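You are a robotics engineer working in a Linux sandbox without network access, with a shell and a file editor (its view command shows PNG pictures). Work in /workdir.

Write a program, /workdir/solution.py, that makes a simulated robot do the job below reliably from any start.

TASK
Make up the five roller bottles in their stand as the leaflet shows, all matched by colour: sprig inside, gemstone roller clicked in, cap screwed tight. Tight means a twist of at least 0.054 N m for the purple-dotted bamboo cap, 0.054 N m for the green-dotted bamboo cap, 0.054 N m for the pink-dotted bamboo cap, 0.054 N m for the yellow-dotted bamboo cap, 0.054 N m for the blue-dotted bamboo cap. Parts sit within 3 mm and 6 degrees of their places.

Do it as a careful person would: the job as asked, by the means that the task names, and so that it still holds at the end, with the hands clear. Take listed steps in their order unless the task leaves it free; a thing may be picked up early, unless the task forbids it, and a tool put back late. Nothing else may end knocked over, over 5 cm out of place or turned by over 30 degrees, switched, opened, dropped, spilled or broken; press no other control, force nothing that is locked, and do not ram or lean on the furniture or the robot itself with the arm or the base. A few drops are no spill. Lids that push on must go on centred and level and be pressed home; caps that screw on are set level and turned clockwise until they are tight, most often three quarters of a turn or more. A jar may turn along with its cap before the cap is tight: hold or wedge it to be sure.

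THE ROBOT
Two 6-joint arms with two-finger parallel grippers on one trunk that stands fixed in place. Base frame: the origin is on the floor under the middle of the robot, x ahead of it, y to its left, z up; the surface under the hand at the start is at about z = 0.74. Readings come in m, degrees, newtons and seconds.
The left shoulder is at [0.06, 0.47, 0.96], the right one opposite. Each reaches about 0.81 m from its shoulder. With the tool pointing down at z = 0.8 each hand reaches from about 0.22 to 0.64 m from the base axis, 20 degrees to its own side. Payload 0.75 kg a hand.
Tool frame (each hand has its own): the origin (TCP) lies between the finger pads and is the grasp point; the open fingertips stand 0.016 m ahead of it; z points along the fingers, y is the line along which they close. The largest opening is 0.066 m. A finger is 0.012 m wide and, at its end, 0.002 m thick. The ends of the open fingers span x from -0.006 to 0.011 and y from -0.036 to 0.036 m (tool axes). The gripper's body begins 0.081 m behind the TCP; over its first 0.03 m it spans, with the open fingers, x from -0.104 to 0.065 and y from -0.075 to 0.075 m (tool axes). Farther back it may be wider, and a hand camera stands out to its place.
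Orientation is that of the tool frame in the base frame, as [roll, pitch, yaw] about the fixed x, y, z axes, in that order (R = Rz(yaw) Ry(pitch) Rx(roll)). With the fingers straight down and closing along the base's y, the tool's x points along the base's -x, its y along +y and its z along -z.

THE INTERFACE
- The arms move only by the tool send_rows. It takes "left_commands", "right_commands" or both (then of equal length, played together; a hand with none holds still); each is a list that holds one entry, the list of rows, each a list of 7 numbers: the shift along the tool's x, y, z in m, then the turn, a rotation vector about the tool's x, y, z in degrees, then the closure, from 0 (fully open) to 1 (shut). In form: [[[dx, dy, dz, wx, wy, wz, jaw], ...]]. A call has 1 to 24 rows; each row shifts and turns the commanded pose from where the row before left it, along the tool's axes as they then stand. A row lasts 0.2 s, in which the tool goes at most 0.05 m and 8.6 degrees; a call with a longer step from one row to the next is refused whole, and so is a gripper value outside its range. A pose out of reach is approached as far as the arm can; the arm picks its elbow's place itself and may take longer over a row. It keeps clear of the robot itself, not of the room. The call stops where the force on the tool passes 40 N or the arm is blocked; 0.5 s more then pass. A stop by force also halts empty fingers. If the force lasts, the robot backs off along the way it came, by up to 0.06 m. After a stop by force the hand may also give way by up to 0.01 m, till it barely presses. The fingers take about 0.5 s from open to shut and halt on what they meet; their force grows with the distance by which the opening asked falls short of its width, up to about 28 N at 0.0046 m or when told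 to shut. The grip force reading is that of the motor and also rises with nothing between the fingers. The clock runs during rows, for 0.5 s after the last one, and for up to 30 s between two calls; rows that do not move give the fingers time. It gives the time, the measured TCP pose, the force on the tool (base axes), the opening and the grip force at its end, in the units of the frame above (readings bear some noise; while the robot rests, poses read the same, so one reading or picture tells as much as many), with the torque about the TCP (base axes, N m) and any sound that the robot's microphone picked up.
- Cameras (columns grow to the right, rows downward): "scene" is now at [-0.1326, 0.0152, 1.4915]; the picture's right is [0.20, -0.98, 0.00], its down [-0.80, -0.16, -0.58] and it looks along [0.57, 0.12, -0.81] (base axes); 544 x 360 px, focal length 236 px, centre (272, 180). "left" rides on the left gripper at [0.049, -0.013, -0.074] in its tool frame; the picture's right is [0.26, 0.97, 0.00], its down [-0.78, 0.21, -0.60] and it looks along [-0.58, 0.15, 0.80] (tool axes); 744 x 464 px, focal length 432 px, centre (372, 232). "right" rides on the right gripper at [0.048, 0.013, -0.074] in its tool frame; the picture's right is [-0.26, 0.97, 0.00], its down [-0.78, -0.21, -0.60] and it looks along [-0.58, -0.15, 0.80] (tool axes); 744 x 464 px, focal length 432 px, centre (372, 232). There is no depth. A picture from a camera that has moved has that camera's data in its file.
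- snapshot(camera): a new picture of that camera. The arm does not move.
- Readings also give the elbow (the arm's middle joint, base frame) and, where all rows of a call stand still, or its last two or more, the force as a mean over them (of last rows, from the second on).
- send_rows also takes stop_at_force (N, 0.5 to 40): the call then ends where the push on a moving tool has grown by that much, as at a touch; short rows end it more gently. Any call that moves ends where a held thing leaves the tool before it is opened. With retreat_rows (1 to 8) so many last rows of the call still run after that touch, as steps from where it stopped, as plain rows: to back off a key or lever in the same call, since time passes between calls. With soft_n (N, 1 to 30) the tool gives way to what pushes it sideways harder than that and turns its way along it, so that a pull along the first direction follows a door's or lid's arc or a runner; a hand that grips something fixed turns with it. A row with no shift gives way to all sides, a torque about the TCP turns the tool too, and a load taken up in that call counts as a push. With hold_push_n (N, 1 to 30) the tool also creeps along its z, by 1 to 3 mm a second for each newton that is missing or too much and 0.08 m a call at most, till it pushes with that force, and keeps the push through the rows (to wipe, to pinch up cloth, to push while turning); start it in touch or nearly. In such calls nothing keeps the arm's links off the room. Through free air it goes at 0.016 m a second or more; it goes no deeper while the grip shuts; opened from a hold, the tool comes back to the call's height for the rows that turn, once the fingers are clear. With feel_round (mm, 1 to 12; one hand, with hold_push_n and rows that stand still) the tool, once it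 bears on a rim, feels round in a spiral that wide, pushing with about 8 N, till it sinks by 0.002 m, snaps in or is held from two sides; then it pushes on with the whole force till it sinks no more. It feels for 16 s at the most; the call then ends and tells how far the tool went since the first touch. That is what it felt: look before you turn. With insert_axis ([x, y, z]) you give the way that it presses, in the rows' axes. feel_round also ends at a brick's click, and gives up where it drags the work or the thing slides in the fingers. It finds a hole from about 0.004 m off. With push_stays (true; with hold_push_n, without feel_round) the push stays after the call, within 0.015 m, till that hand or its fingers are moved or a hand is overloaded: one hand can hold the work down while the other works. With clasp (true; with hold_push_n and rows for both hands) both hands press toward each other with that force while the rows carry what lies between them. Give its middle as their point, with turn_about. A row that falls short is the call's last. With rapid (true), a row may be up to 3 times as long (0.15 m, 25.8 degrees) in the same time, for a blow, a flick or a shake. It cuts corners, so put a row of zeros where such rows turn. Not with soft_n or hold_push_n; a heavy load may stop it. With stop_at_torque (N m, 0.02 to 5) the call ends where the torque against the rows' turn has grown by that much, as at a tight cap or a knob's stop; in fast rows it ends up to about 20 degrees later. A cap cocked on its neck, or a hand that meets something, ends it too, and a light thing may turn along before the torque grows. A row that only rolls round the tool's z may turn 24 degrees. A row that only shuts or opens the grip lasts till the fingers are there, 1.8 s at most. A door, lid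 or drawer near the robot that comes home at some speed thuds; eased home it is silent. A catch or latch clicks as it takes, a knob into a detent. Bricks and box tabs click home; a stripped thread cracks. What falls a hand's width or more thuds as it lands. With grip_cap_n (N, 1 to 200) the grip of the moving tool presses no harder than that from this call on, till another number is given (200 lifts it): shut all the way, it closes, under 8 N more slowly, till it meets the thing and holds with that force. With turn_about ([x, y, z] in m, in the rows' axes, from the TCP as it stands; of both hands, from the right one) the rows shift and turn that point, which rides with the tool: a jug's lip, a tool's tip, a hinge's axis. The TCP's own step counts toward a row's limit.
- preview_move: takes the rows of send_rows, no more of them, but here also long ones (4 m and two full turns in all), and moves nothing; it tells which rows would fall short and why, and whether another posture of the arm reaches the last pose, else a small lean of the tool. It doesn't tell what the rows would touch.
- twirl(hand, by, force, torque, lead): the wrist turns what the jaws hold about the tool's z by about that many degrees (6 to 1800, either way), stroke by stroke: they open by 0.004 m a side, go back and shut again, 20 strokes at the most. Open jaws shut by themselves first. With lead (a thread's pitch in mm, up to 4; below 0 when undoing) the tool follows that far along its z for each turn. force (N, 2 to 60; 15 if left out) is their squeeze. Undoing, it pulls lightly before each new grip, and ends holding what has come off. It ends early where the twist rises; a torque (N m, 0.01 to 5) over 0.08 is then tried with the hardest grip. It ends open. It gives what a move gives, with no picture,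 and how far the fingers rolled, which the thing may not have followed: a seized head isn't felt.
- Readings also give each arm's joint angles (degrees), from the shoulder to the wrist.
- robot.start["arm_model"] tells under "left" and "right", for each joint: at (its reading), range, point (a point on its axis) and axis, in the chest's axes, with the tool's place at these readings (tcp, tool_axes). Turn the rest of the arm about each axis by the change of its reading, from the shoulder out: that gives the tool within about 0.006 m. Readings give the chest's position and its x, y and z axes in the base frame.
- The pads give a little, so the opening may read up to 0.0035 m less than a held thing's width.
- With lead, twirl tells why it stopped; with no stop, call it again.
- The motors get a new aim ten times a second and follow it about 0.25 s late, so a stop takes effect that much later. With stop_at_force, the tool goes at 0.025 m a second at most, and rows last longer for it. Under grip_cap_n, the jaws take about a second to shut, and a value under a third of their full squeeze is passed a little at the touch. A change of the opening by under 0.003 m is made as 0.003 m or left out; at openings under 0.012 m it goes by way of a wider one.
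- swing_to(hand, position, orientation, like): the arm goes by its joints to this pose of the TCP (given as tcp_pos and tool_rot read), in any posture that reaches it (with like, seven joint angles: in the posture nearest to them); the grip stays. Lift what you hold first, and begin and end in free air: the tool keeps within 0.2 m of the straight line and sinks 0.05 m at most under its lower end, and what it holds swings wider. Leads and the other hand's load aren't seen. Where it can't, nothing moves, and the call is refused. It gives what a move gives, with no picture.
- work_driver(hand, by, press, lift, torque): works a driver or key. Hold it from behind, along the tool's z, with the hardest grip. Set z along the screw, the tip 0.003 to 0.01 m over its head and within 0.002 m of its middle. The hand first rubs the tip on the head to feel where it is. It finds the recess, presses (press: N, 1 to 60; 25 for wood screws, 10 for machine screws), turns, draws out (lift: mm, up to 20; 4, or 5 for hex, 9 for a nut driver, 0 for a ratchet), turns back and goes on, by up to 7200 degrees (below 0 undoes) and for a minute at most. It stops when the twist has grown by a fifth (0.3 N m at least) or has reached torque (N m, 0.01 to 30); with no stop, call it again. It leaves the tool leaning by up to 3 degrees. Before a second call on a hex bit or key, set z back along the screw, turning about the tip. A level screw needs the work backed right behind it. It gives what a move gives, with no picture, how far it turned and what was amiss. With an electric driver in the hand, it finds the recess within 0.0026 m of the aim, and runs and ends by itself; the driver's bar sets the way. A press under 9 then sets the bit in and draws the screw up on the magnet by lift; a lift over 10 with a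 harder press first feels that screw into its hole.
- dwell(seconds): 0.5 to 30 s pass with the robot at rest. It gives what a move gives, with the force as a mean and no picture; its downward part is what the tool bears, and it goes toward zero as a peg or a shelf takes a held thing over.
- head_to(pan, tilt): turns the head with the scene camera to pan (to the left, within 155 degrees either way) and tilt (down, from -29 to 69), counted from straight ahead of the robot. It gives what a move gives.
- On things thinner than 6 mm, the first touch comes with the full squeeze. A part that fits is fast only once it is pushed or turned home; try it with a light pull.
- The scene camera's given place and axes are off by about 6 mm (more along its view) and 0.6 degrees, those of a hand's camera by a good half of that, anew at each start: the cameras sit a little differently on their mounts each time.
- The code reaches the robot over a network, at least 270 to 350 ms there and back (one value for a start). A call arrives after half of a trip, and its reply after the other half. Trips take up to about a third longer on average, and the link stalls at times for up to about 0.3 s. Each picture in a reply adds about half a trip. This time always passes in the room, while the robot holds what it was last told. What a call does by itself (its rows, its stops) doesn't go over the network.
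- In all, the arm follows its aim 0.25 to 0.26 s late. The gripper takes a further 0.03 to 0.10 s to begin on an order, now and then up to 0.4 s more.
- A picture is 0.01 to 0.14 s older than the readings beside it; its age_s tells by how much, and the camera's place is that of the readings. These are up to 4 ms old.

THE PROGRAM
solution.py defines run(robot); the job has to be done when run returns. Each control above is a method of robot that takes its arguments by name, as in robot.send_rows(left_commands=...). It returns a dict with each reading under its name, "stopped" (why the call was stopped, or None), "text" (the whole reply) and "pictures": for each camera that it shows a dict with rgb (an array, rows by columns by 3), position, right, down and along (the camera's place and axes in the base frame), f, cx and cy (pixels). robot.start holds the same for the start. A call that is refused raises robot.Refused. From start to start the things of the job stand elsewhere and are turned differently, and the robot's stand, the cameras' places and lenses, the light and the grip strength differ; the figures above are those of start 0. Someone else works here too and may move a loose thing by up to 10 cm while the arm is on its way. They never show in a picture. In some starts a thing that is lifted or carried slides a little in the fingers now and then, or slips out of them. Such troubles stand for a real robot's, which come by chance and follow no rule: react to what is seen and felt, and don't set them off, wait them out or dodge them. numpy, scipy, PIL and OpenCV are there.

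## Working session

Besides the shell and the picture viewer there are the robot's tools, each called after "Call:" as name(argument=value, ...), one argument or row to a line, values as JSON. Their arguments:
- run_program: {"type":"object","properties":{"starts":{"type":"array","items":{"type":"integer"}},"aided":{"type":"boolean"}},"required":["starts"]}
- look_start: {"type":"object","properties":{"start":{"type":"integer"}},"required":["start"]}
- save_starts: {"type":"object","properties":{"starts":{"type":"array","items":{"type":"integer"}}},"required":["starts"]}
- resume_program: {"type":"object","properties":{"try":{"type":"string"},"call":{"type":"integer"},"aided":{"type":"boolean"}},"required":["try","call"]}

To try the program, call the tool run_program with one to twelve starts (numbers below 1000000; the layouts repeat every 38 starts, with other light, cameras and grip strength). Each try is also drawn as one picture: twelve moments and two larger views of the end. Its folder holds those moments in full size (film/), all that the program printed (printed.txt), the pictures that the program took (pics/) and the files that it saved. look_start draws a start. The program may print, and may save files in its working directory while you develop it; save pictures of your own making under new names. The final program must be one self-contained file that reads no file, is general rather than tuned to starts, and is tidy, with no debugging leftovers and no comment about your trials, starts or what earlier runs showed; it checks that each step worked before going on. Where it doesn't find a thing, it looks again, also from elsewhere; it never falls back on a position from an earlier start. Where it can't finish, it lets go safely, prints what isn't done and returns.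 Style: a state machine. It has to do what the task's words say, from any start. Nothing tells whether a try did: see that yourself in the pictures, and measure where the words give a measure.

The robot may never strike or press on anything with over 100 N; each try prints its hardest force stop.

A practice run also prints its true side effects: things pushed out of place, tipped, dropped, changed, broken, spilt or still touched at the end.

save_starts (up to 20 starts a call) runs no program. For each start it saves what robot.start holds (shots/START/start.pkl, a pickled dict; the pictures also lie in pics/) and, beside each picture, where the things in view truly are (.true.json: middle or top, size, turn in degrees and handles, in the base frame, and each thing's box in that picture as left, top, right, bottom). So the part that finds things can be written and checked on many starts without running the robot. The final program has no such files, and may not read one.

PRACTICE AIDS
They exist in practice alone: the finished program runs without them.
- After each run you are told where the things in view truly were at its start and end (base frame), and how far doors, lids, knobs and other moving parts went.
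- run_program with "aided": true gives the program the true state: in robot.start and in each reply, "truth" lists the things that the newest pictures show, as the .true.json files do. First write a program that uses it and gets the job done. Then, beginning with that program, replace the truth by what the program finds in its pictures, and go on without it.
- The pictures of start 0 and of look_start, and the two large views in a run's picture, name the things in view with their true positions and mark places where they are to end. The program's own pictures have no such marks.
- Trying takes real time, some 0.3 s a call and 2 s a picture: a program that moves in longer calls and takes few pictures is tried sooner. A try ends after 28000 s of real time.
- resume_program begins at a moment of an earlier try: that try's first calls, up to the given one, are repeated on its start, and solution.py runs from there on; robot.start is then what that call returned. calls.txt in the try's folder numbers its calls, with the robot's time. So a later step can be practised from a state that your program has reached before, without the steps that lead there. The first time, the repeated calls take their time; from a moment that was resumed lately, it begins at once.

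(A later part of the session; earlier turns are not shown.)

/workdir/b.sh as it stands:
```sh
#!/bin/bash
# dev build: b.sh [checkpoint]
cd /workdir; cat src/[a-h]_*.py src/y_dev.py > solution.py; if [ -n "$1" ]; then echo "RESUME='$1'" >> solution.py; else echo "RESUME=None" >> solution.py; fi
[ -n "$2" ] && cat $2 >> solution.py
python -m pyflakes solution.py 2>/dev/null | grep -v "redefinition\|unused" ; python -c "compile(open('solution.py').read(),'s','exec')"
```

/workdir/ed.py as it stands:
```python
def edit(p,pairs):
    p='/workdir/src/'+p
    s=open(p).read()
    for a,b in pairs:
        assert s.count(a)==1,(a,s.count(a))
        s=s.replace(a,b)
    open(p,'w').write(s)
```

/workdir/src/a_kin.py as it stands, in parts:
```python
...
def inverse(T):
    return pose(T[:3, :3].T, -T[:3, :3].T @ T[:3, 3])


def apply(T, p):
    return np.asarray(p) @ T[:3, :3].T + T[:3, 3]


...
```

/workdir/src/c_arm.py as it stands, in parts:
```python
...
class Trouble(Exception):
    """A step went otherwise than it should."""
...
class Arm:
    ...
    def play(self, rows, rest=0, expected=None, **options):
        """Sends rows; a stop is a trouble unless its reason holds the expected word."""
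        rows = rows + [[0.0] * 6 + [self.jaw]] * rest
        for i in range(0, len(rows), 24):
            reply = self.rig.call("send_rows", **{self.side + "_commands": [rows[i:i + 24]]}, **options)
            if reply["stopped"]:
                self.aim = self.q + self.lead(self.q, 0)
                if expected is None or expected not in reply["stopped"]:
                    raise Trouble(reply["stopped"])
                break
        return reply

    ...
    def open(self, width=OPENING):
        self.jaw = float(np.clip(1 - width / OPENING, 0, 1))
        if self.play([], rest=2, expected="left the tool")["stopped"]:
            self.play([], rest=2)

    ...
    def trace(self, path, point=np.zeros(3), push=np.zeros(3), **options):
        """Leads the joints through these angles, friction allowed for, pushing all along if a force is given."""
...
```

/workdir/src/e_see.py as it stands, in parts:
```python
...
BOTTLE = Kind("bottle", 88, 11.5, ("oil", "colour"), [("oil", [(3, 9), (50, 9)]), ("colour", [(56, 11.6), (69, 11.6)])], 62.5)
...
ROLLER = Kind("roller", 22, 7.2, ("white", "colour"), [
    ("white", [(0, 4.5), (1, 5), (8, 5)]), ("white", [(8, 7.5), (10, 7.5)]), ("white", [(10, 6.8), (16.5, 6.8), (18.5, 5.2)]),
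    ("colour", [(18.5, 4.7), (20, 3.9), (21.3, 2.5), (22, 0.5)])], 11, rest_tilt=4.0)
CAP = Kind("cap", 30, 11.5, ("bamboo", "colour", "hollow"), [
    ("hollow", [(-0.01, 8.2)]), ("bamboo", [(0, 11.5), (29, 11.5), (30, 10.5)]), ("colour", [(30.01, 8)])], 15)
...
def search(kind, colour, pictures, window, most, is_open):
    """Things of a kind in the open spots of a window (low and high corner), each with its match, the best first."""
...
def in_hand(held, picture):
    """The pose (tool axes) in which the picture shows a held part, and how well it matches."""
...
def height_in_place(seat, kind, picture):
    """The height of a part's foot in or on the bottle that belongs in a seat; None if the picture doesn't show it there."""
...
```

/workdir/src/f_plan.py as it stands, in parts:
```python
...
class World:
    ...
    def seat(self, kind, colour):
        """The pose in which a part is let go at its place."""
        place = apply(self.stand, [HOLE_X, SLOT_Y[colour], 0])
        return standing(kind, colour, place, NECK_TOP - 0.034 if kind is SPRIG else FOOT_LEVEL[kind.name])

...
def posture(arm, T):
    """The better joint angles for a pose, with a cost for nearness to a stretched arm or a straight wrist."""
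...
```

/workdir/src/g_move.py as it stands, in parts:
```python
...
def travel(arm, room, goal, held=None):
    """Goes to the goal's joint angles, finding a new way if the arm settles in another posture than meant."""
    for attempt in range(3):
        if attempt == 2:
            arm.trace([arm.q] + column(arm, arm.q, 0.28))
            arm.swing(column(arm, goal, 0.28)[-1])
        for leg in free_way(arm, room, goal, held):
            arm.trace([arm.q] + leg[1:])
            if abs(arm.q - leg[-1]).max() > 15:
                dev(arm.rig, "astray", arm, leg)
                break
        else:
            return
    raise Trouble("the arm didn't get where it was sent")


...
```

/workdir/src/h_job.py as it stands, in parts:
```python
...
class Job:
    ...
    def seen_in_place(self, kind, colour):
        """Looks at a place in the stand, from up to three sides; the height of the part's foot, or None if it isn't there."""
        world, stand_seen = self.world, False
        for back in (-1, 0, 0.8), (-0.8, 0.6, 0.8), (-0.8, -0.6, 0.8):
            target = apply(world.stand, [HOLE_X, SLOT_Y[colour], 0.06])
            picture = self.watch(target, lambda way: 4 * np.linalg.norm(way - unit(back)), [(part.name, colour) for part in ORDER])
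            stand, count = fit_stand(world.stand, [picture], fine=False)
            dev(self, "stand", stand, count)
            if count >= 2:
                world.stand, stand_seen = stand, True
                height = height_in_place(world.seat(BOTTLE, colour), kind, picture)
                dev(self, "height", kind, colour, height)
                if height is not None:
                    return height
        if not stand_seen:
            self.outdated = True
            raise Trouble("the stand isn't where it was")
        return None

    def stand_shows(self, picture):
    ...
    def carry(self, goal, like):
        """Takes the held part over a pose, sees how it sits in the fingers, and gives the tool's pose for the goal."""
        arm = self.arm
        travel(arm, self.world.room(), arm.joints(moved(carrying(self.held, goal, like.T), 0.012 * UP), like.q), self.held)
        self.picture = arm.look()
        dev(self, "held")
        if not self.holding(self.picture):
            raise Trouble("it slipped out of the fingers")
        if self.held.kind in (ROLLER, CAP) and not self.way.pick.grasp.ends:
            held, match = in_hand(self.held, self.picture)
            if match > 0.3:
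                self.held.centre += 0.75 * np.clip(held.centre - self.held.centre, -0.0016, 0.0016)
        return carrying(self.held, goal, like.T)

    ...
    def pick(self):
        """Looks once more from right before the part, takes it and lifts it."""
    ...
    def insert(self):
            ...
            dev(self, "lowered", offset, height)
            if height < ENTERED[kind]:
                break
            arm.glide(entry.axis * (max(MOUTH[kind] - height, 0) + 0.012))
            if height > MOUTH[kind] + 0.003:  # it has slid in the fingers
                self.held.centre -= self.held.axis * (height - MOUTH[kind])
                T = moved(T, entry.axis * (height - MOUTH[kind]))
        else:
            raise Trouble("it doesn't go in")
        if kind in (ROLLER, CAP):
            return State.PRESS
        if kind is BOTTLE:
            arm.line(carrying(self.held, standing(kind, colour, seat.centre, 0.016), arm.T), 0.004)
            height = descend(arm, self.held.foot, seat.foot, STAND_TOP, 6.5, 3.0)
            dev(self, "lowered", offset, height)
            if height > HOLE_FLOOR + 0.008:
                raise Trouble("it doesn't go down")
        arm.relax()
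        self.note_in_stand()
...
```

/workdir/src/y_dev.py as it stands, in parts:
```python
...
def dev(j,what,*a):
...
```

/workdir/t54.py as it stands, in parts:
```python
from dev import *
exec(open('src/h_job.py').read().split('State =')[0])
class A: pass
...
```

```bash
cd /workdir && ls runs/046_start1037 | grep -v ck_ | head; grep -rIl -i "crush\|spoil" runs --include=*.txt --include=*.json --include=*.md 2>/dev/null | head; ls *.md NOTES* 2>/dev/null; cat t60.py; for s in 8 23 18 4 1019 1021 1037 13 7 36 10 9; do grep -h "grip w" runs/046_start$s/log.txt | grep "/" | sed 's/.*\] //' | tr '\n' '|' ; echo; done | cut -c1-420
```

```text
calls.txt
film
film.png
log.txt
meta.pkl
pics
printed.txt
recal.pkl
solution.py
import re,glob,sys,collections
R=collections.defaultdict(list)
for f in sorted(sum((glob.glob(f'runs/{r}_start*/log.txt') for r in sys.argv[1:]),[])):
    for l in open(f):
        m=re.match(r'\d+ PICK (\w+) sprig',l)
        if m: c=m[1]
        m=re.match(r'\d+\s+grip w ([\d.]+) f ([\d.-]+) miss \[.*?\] (.*/.*)',l)
        if m: R[c].append('%s/%s(%d)'%(m[1],m[2],len(m[3].split())))
for c in R: print(c,' '.join(R[c]))
6.8/1.5 6.4/2.2 6.3/1.6|6.4/2.6 6.5/1.2 7.0/0.1 6.4/1.4 6.0/1.3|6.6/1.8 7.3/0.1 6.5/0.9 7.2/0.0 6.6/1.1 7.2/0.1 6.5/1.1 7.0/0.0 6.3/0.4 6.6/0.1 6.0/2.9|6.7/2.2 7.3/0.0 6.9/0.5 6.5/2.8 6.7/2.0 6.4/2.8 6.7/2.3 6.4/2.6 4.7/24.6|7.0/0.1 6.5/2.8 7.2/0.2 6.6/2.6 7.3/0.1 5.2/23.6|
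6.6/1.0 7.3/0.1 7.0/0.1 6.5/1.3 6.5/0.6 7.0/0.1 6.3/1.0|6.5/1.3 7.0/0.0 6.5/1.6 4.4/17.6|6.6/0.0 7.5/0.1 7.0/0.0 6.5/1.8 6.8/0.2 6.5/2.3 6.6/0.1 7.0/0.1 6.5/1.2 6.1/3.1|6.8/1.0 6.5/2.1 6.6/0.0 6.3/2.9|
6.7/1.9 7.0/0.1 6.7/1.3 6.3/3.4|7.4/0.1 7.0/1.0 6.7/3.0 6.7/0.6 6.7/2.9 6.3/0.6 7.0/0.0 6.7/1.6 7.0/0.1 6.3/2.2|6.3/2.9|6.3/0.4 6.7/0.0 6.3/1.6|6.7/1.7 7.0/0.0 6.7/0.4 7.0/0.1 6.7/0.9 5.9/2.7|
6.2/1.9|6.5/2.4 6.5/0.2 7.0/0.0 6.2/0.7 6.5/0.2 6.8/0.1 6.0/0.8|6.2/2.0|6.2/1.9|7.0/0.4 6.5/1.6 7.0/0.2 6.5/1.6 6.5/1.8 6.8/0.1 6.5/2.2 6.5/1.3 7.0/0.1 6.5/2.0 4.4/25.7|
7.2/0.0 6.7/0.6 6.5/2.2 6.6/1.5 7.3/0.1 6.7/0.1 6.1/2.3|6.3/1.2|6.3/0.8|6.7/0.3 6.5/2.6 6.7/0.0 6.5/1.7 6.7/0.2 6.5/1.4 6.7/0.1 6.5/2.3 6.6/0.1 5.0/18.5|6.7/0.9 7.3/0.1 6.9/0.7 6.5/2.1 7.0/0.0 5.0/16.9|
6.4/1.2 7.0/0.1 7.0/0.0 6.1/25.7|7.0/0.0 6.7/0.8 7.0/0.0 6.7/0.6 6.1/2.6|6.4/1.0 7.0/0.0 6.4/1.6 6.7/0.6 7.4/0.1 6.7/0.4 6.1/2.2|6.4/0.9 6.7/0.0 6.1/1.8|6.4/2.3 6.4/0.5 7.0/0.0 6.4/1.1 6.7/0.2 6.1/2.2|
6.4/2.9 6.8/0.1 6.6/1.0 6.6/0.1 7.0/0.1 6.4/0.3 6.6/0.1 5.9/2.9|6.8/0.0 6.2/1.2|6.8/0.7 6.4/1.3 6.8/0.4 6.4/1.5 6.6/0.0 5.9/1.9|6.6/2.4 6.8/1.3 6.6/2.4 6.8/1.4 6.6/2.3 4.8/19.5|6.4/1.9 6.6/0.7 7.3/0.1 6.6/0.0 6.4/2.6 6.6/0.1 7.0/0.0 6.6/0.9 6.2/2.9|6.6/0.9 6.8/0.1 6.4/1.7 6.8/0.5 6.4/1.9 6.6/1.1 6.4/2.3 4.6/20.0|7.3/0.8 6.6/0.4 7.0/0.1 6.6/0.9 7.3/0.0 6.6/0.4 6.2/2.8|6.8/0.2 7.7/0.3 6.6/0.0 6.6/2.6 6.6/2.8 6.6/0.0 7.
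7.3/0.2 6.7/0.8 6.5/2.0 6.7/0.0 6.2/1.5|6.2/1.1|6.5/2.3 7.3/0.0 6.7/0.9 6.2/2.2|6.7/0.3 6.2/2.3|7.0/0.5 6.7/1.5 6.5/2.9 5.4/20.1|6.7/0.6 6.5/2.0 6.7/0.9 6.2/1.8|
6.7/0.0 6.4/1.7 6.7/0.1 6.1/2.8|6.7/1.0 6.4/2.3 7.0/0.1 6.4/1.6 6.4/23.5 6.4/1.5 6.7/0.1 6.1/1.5|5.8/0.1 6.7/0.3 6.4/2.0 6.7/0.2 7.0/0.0 6.4/1.4 6.7/0.0 7.0/0.0 4.3/19.6|7.0/0.0 6.7/1.5 7.5/0.0 7.0/0.0 6.7/1.4 7.0/0.1 7.0/0.0 6.1/2.9|6.7/1.5 7.0/0.7 6.4/1.5 6.7/0.0 6.4/2.0 4.6/20.0|
7.0/0.1 6.2/1.8|6.5/1.6 7.3/0.0 6.7/0.8 6.2/2.0|6.5/1.7 7.0/0.0 6.5/1.8 6.5/0.6 7.0/0.1 6.2/1.3|6.5/2.3 6.7/0.1 6.2/2.1|6.7/1.2 6.5/3.4 6.5/1.4 7.0/0.1 6.5/1.4 7.0/0.1 6.5/2.1 6.7/0.0 6.5/2.2 4.6/22.8|
6.5/1.0 7.2/0.0 6.8/0.1 6.5/1.6 6.8/0.1 6.1/1.5|7.2/0.0 6.8/0.5 6.5/2.0 7.2/0.3 6.1/0.6 6.8/0.1 6.1/1.7|6.5/1.9 6.5/1.5 6.5/2.1 7.2/0.0 6.5/1.7 6.1/2.2|6.8/1.7 6.5/2.2 7.2/0.0 6.8/1.0 6.5/2.0 4.9/16.7|6.1/18.4|
7.0/0.1 6.6/0.9 6.3/0.1 7.0/0.1 6.3/0.6 6.6/0.0 7.0/0.0 6.3/0.5 6.6/0.0 5.9/1.4|6.3/2.8|6.3/2.0|6.3/2.8|6.6/1.9 7.3/0.1 7.0/0.1 5.6/0.8|
```

```bash
cd /workdir && grep -il "crush" src/*.py src_*/*.py t*.py runs/*/solution.py 2>/dev/null | head -5; grep -l "grip_cap_n" src/x*.py runs/*/solution.py | tr '\n' ' '; echo; ls runs | tr '\n' ' '; cat src/x22.py | head -40; cat runs/046_start1037/printed.txt | tail -5
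```

```text
src/c_arm.py
src_045/c_arm.py
runs/045_start2/solution.py
runs/045_start22/solution.py
runs/045_start5/solution.py
src/x13.py src/x15.py src/x21.py src/x22.py src/x23.py src/x24.py src/x9.py src/x_rig.py runs/015_start1/solution.py runs/016_start1/solution.py runs/017_start1/solution.py runs/019_start1/solution.py runs/020_start1/solution.py runs/021_start1/solution.py runs/022_start1/solution.py runs/023_start1/solution.py runs/024_start0/solution.py runs/024_start1/solution.py runs/024_start10/solution.py runs/024_start11/solution.py runs/024_start2/solution.py runs/024_start3/solution.py runs/024_start4/solution.py runs/024_start5/solution.py runs/024_start6/solution.py runs/024_start7/solution.py runs/024_start8/solution.py runs/024_start9/solution.py runs/025_start1/solution.py runs/026_start1/solution.py runs/027_start1/solution.py runs/027_start5/solution.py runs/028_start1/solution.py runs/029_start0/solution.py runs/029_start1/solution.py runs/029_start5/solution.py runs/030_start1/solution.py runs/030_start3/solution.py runs/030_start5/solution.py runs/031_start0/solution.py runs/031_start10/solution.py runs/031_start2/solution.py runs/031_start3/solution.py runs/031_start4/solution.py runs/031_start5/solution.py runs/031_start6/solution.py runs/031_start7/solution.py runs/031_start8/solution.py runs/031_start9/solution.py runs/032_start0/solution.py runs/033_start5/solution.py runs/033_start6/solution.py runs/033_start7/solution.py runs/034_start5/solution.py runs/034_start6/solution.py runs/035_start5/solution.py runs/036_start5/solution.py runs/036_start6/solution.py runs/037_start0/solution.py runs/038_start0/solution.py runs/039_start0/solution.py runs/040_start0/solution.py runs/041_start0/solution.py runs/044_start1004/solution.py runs/044_start1007/solution.py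 runs/044_start1013/solution.py runs/044_start1019/solution.py runs/044_start1021/solution.py runs/044_start1035/solution.py runs/044_start1037/solution.py runs/044_start15/solution.py runs/044_start22/solution.py runs/044_start30/solution.py runs/044_start36/solution.py runs/044_start8/solution.py 
002_start1 004_start0 005_start0 005_start10 005_start2 005_start33 006_start0 006_start10 006_start33 007_start1 008_start1 009_start1 010_start1 011_start1 012_start1 013_start1 014_start1 015_start1 016_start1 017_start1 018_start1 019_start1 020_start1 021_start1 022_start1 023_start1 024_start0 024_start1 024_start10 024_start11 024_start2 024_start3 024_start4 024_start5 024_start6 024_start7 024_start8 024_start9 025_start1 026_start1 027_start1 027_start5 028_start1 029_start0 029_start1 029_start5 030_start1 030_start3 030_start5 031_start0 031_start10 031_start2 031_start3 031_start4 031_start5 031_start6 031_start7 031_start8 031_start9 032_start0 033_start5 033_start6 033_start7 034_start5 034_start6 035_start5 036_start5 036_start6 037_start0 038_start0 039_start0 040_start0 041_start0 044_start1004 044_start1007 044_start1013 044_start1019 044_start1021 044_start1035 044_start1037 044_start15 044_start22 044_start30 044_start36 044_start8 045_start2 045_start22 045_start5 046_start10 046_start1019 046_start1021 046_start1037 046_start13 046_start18 046_start23 046_start36 046_start4 046_start7 046_start8 046_start9 ORDER=(SPRIG,)
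def _plan(self):
    P=Planner(self.world,self.arms,self.thing);h=sorted((p._replace(cost=p.cost+g.cost) for a in self.arms for g in P.fitting for p in P.picks(a,g)),key=lambda h:h.cost)
    self.way=Plan(0,h[0],h[0],self.thing,False);return State.PICK
def _pick(self):
    pick, thing = self.way.pick, self.thing
    arm, grasp = pick.arm, pick.grasp
    self.use(arm);arm.open(pick.opening)
    travel(arm, self.world.room(), arm.joints(backed(pick.T), pick.q))
    seen,match=still_there(thing,[arm.look(),self.picture])
    if match>0.3: thing.centre=seen.centre
    close_in(arm, grasp.on(thing, pick.spin), grasp.point)
    out=[]
    for c,w in ((2,5.4),(2,5.0),(200,5.0),(2,5.0)):
        arm.jaw=1-w/66;r=arm.play([],rest=3,grip_cap_n=c);a=(arm.width*1000,arm.squeeze);t=''
        if len(out)<2:
            arm.glide(0.009*UP);self.call('snapshot',camera=arm.side);t=' z%.0f w%.1f f%.1f'%(true_of(SPRIG,thing.colour)[0][2]*1000-31,arm.width*1000,arm.squeeze);arm.place(grasp.point,apply(grasp.on(thing,pick.spin),grasp.point),0.001,0.001,2)
        out.append('c%d/%.1f w%.1f f%.1f'%(c,w,*a)+t);arm.open(pick.opening)
    log('RES',thing.colour,' | '.join(out))
    self.let_go(0,backed(arm.T));arm.jaw=1-5/66;arm.play([],rest=3,grip_cap_n=2);log('RES empty w%.1f f%.1f'%(arm.width*1000,arm.squeeze));self.given_up.add(thing.colour)
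    return State.CHOOSE
Job.plan,Job.pick=_plan,_pick
_s=Job.survey
def _survey(self):
    global ORDER
    ORDER=(BOTTLE,SPRIG,ROLLER,CAP);r=_s(self);ORDER=(SPRIG,);return r
Job.survey=_survey
pick (purple sprig): stopped in row 1 (left hand): the held thing left the tool; the commanded pose is now the measured one
set_down (purple sprig): stopped in row 1 (left hand): the held thing left the tool; the commanded pose is now the measured one
pick (purple sprig): the fingers didn't get hold of it
Not done: the purple sprig isn't in its bottle; the purple roller isn't clicked in; the purple cap isn't screwed tight.
```

```bash
cd /workdir && awk '/^[0-9]+ /{n=$1} n>=770 && n<=905' runs/046_start1019/log.txt | grep -v "MOVED\|press\|descend" | cut -c1-250 | head -50; grep -h "seat err" runs/046_start*/log.txt | sed 's/.*\[//;s/\]//' | awk '{e=sqrt($1*$1+$2*$2); h[int(e*2)]++} END{for(i=0;i<10;i++) printf "%.1f:%d ", i/2,h[i]}'
```

```text
772 LOCATE pink roller t=1063
775   seen pink roller [-114.3 -107.9 7.2] [-4.6  8.8 -0.7] m 0.90  err [-0.3 0.1 0.2] tilt 94
778   seen pink roller [-114.4 -108.0 7.2] [-4.5  8.9 -0.7] m 0.77  err [-0.4 0.0 0.2] tilt 94
778 PLAN pink roller t=1069
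  plan ('1.6', 'l38/1+0 q3=95 q5=-21', 'open 23.6', 'l38/1-55 q3=80 q5=23', '[44.6 3.8 97.0]', True)
778 PICK pink roller t=1069
785   seen pink roller [-112.8 -111.2 7.2] [-4.2  9.  -0.7] m 0.67  err [1.2 -3.2 0.2] tilt 94
785   seen pink roller [-114.4 -108.1 7.2] [-4.7  8.8 -0.7] m 0.70  err [-0.4 -0.1 0.2] tilt 94
790   grip w 13.0 f 22.9 miss [-0.2 0.0 0.2] 
791 INSERT pink roller t=1083
797   held m 0.54 moved [-1.0 0.6 -0.2] prior  err [1.2 -0.7 0.2] tilt 1 w 13.0 f 23.2
  entry tilt 0 q3 78 seat err [-0.4 2.8]
807   lowered [0.0 0.0] z 93.6 1.0/12.5/1 0.8/6.0/1 0.5/3.1/2 0.5/1.1/1 0.6/-0.3/2 1.0/-0.1/2 1.7/-0.0/1 1.8/-0.0/3 3.6/0.2/4 5.1/-0.4/11
816   lowered [1.1 0.8] z 93.4 0.8/9.1/-2 0.6/2.2/1 0.5/1.8/1 0.6/1.3/1 1.1/1.1/2 0.7/-0.4/0 0.8/-0.4/3 2.5/-0.6/6
824   lowered [-1.1 -0.8] z 93.7 0.7/12.0/-2 0.4/6.3/1 0.1/1.6/-0 0.3/1.0/0 1.0/-0.5/1 0.7/-0.6/3 1.5/-0.3/7
837   lowered [-0.8 1.1] z 93.7 0.8/11.1/-1 0.6/3.9/1 0.6/4.6/0 1.4/4.2/1 1.6/2.7/0 1.0/4.3/1 0.7/3.2/-1 0.3/3.4/0 0.2/1.1/2 0.1/0.2/1 0.8/-0.5/4 2.7/-0.3/9
847   lowered [0.8 -1.1] z 93.5 0.9/11.6/-2 0.6/3.3/1 1.0/2.5/-0 1.2/2.1/1 0.9/1.4/-1 1.6/0.6/-0 1.2/-0.5/2 1.5/-0.4/3 3.5/-0.5/10
848  TROUBLE it doesn't go in | w 12.9 [42.4 8.5 132.2] [ 41.9  37.7  76.3  13.9  28.6 153. ]
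848 RECOVER pink roller t=1146
849 SET_DOWN pink roller t=1147
855   held m 0.63 moved [0.5 0.2 0.8] prior  err [-0.1 -0.5 -0.6] tilt 101 w 12.9 f 22.5
870 LOCATE green roller t=1171
877   seen green roller [-57.4 -359.1 -1.8] [-9.  -4.4 -0.7] m 0.91  err [0.6 -0.1 0.2] tilt 94
877 PLAN green roller t=1177
  plan ('3.2', 'r48/1+0 q3=141 q5=-33', 'open 23.6', 'r48/1+61 q3=48 q5=33', '[44.4 49.8 97.0]', True)
877 PICK green roller t=1177
884   seen green roller [-57.8 -358.6 -1.8] [-9.1 -4.  -0.7] m 0.69  err [0.2 0.4 0.2] tilt 94
884   seen green roller [-57.6 -358.8 -1.8] [-9.2 -3.9 -0.7] m 0.76  err [0.4 0.2 0.2] tilt 94
889   grip w 13.0 f 23.3 miss [-1.3 0.3 -0.8] 
890 INSERT green roller t=1187
896   held m 0.67 moved [-0.4 0.4 0.1] prior  err [-0.2 0.9 0.3] tilt 2 w 13.0 f 22.6
  entry tilt 0 q3 46 seat err [-1.6 2.8]
0.0:70 0.5:106 1.0:46 1.5:7 2.0:1 2.5:1 3.0:1 3.5:0 4.0:0 4.5:0 
```

```bash
cd /workdir && awk '/^[0-9]+ /{n=$1} n>=640 && n<=1000' runs/046_start1019/log.txt | grep "stand \|seen .* bottle\|seat err\|VERIFY" | cut -c1-150 | head -40; grep -h "  stand " runs/046_start*/log.txt | python -c "
import sys,re,numpy as np
E=[]
for l in sys.stdin:
    m=re.search(r'stand \[(\S+) (\S+)\] (\S+) (\d) \(.\[(\S+) (\S+) \S+\]., (\S+)\)',l)
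    if m: E.append([float(m[1])-float(m[5]),float(m[2])-float(m[6]),int(m[4]),float(m[3])-float(m[7])])
E=np.array(E)
for c in range(6):
    e=E[E[:,2]==c]
    if len(e): print(c,len(e),np.percentile(np.hypot(e[:,0],e[:,1]),[50,90,99,100]).round(1),e[:,:2].mean(0).round(2))
"
```

```text
  entry tilt 0 q3 76 seat err [-0.2 0.6]
727 VERIFY blue roller t=1014
734   stand [39.6 3.8] 0.3 3 ('[40.0 1.0 14.0]', 0.0)
734   seen blue bottle [46.3 -89.1 50.0] [ 0.  0. 10.] m 0.56  err [0.3 1.9 -0.0] tilt 0
  entry tilt 0 q3 78 seat err [-0.4 2.8]
  entry tilt 0 q3 46 seat err [-1.6 2.8]
913 VERIFY green roller t=1224
918   stand [40.8 1.6] 0.3 3 ('[40.0 1.0 14.0]', 0.0)
918   seen green bottle [47.0 47.7 50.0] [ 0.  0. 10.] m 0.62  err [1.0 -0.3 -0.0] tilt 0
  entry tilt 0 q3 60 seat err [0.3 -0.4]
996 VERIFY purple roller t=1315
999   stand [40.8 1.6] 0.4 2 ('[40.0 1.0 14.0]', 0.0)
999   seen purple bottle [46.6 93.8 50.0] [ 0.  0. 10.] m 0.61  err [1.6 -0.2 -0.0] tilt 0
0 1 [1.5 1.5 1.5 1.5] [1.5 0.3]
1 5 [0.4 1.4 1.7 1.7] [0.3  0.54]
2 87 [0.7 1.3 1.8 3.3] [0.39 0.36]
3 159 [0.7 1.1 2.1 2.8] [0.34 0.31]
4 129 [0.6 1.1 1.5 3.8] [0.28 0.28]
5 49 [0.7 1.2 1.4 1.5] [0.36 0.34]
```

```bash
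cd /workdir && python - <<'E'
from ed import edit
edit('h_job.py',[
('''        """Looks at a place in the stand, from up to three sides; the height of the part's foot, or None if it isn't there."""
        world, stand_seen = self.world, False
''','''        """The height of a part's foot at its place in the stand, or None if it isn't there.

        Looks from up to three sides, till the part shows and the stand is seen where it was seen the time before."""
        world, stand_seen, height = self.world, False, None
'''),
('''                world.stand, stand_seen = stand, True
                height = height_in_place(world.seat(BOTTLE, colour), kind, picture)
                dev(self, "height", kind, colour, height)
                if height is not None:
                    return height
''','''                jump = np.linalg.norm(apply(stand @ inverse(world.stand), target) - target)
                world.stand, stand_seen = stand, True
                height = height_in_place(world.seat(BOTTLE, colour), kind, picture) or height
                dev(self, "height", kind, colour, height)
                if height is not None and jump < 0.0015:
                    break
'''),
('''            raise Trouble("the stand isn't where it was")
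        return None
''','''            raise Trouble("the stand isn't where it was")
        return height
'''),
('''        if self.held.kind in (ROLLER, CAP) and not self.way.pick.grasp.ends:
            held, match = in_hand(self.held, self.picture)
            if match > 0.3:
                self.held.centre += 0.75 * np.clip(held.centre - self.held.centre, -0.0016, 0.0016)
        return''','''        seen, match = in_hand(self.held, self.picture)
        shift = seen.centre - self.held.centre
        if self.held.kind in (ROLLER, CAP) and not self.way.pick.grasp.ends and match > 0.3:
            self.held.centre += 0.75 * np.clip(shift, -0.0016, 0.0016)
        elif self.held.kind is BOTTLE and match > 0.5 and abs(shift @ self.held.axis) > 0.008:
            self.held.centre += self.held.axis * (shift @ self.held.axis)
        return'''),
('''        else:
            raise Trouble("it doesn't go in")
''','''        else:
            self.outdated = True
            raise Trouble("it doesn't go in")
'''),
])
edit('c_arm.py',[
('''        """Sends rows; a stop is a trouble unless its reason holds the expected word."""
''','''        """Sends rows; a stop is a trouble unless its reason holds the expected word.

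        Fingers that aren't shut hold too lightly for the robot to tell whether a thing has left them."""
        expected = expected or ("left the tool" if self.jaw < 1 else None)
'''),
('if self.play([], rest=2, expected="left the tool")["stopped"]:','if self.play([], rest=2)["stopped"]:'),
])
edit('g_move.py',[
('''    """Goes to the goal's joint angles, finding a new way if the arm settles in another posture than meant."""
    for attempt in range(3):
        if attempt == 2:
''','''    """Goes to the goal's joint angles, finding a new way if the arm stops short or settles in another posture."""
    for attempt in range(5):
        if attempt in (2, 4):
'''),
('''            arm.trace([arm.q] + leg[1:])
            if abs(arm.q - leg[-1]).max() > 15:
''','''            if arm.trace([arm.q] + leg[1:])["stopped"] or abs(arm.q - leg[-1]).max() > 15:
'''),
])
E
grep -h "held m" runs/046_start*/log.txt | wc -l; cat t56.py | head -20; python t56.py 046 2>&1 | tail -12 | cut -c1-400
```

```text
337
import re,glob,sys,numpy as np
for f in sorted(sum((glob.glob(f'runs/{r}_start*/log.txt') for r in sys.argv[1:]),[])):
    st=''
    for l in open(f):
        m=re.match(r'\d+ (INSERT|SET_DOWN) (\w+ \w+)',l)
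        if m: st=m[1]+' '+m[2]
        m=re.match(r'(\d+)\s+held m ([\d.-]+) moved \[(.*?)\] prior\s+err \[(.*?)\] tilt (\d+)(.*)',l)
        if m:
            mv=np.array(m[3].split(),float);e=np.array(m[4].split(),float)
            if (np.linalg.norm(mv)>2.8 or np.linalg.norm(e)>3.5) and 'old' not in m[6] and 'sprig' not in st: print(f[5:16],m[1],st,m[2],'moved',mv,'err',e,m[5],m[6])
046_start23 84 INSERT yellow bottle 0.58 moved [ 2.4 -1.5 -0.3] err [ 0.1  0.6 -0.8] 9  w 21.9 f 24.9
046_start23 135 INSERT pink bottle 0.67 moved [ 2.8 -1.8 -2. ] err [-0.7  1.3 -0.1] 9  w 21.9 f 25.3
046_start23 180 INSERT green bottle 0.56 moved [ 2.2 -0.9 -1.5] err [ 1.3 -0.  -0.2] 9  w 22.3 f 24.6
046_start23 223 INSERT purple bottle 0.67 moved [ 3.6 -1.7 -1.8] err [-0.5  1.4 -0.3] 9  w 22.3 f 24.7
046_start36 130 INSERT yellow bottle 0.64 moved [ 3.9 -1.4 -1.1] err [ 0.  -0.1 -1.9] 9  w 21.9 f 33.3
046_start36 250 INSERT purple bottle 0.58 moved [ 3.2  0.2 -0.1] err [-0.4 -0.  -1. ] 10  w 22.1 f 33.0
046_start4/ 718 SET_DOWN green roller 0.23 moved [ 5.1  4.5 -3. ] err [-1.2 -0.1  0.3] 94  w 13.3 f 32.6
046_start7/ 82 INSERT blue bottle 0.61 moved [ 2.  -1.5 -1.8] err [-0.7 -1.  -0.1] 9  w 22.0 f 27.6
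046_start8/ 81 INSERT blue bottle 0.63 moved [ 9.3 -2.9 -4. ] err [ 0.4 -1.1 -0.4] 9  w 22.1 f 32.8
046_start8/ 187 INSERT pink bottle 0.59 moved [ 2.7  0.4 -1. ] err [-0.2 -0.4 -0.1] 9  w 22.2 f 33.1
046_start8/ 264 INSERT purple bottle 0.55 moved [ 1.9  1.5 -2.3] err [ 0.9 -1.3  0.1] 9  w 21.8 f 32.7
046_start9/ 136 INSERT yellow bottle 0.69 moved [ 2.7 -2.6 -2.7] err [-0.7  0.6  0.7] 9  w 22.0 f 33.1
```

```bash
cd /workdir && rm -rf src_046 && cp -r src src_046 && ./b.sh && df -h /workdir | tail -1 && du -sh runs
```

```text
/dev/vda        252G  8.4G   73G  11% /
6.7G	runs
```

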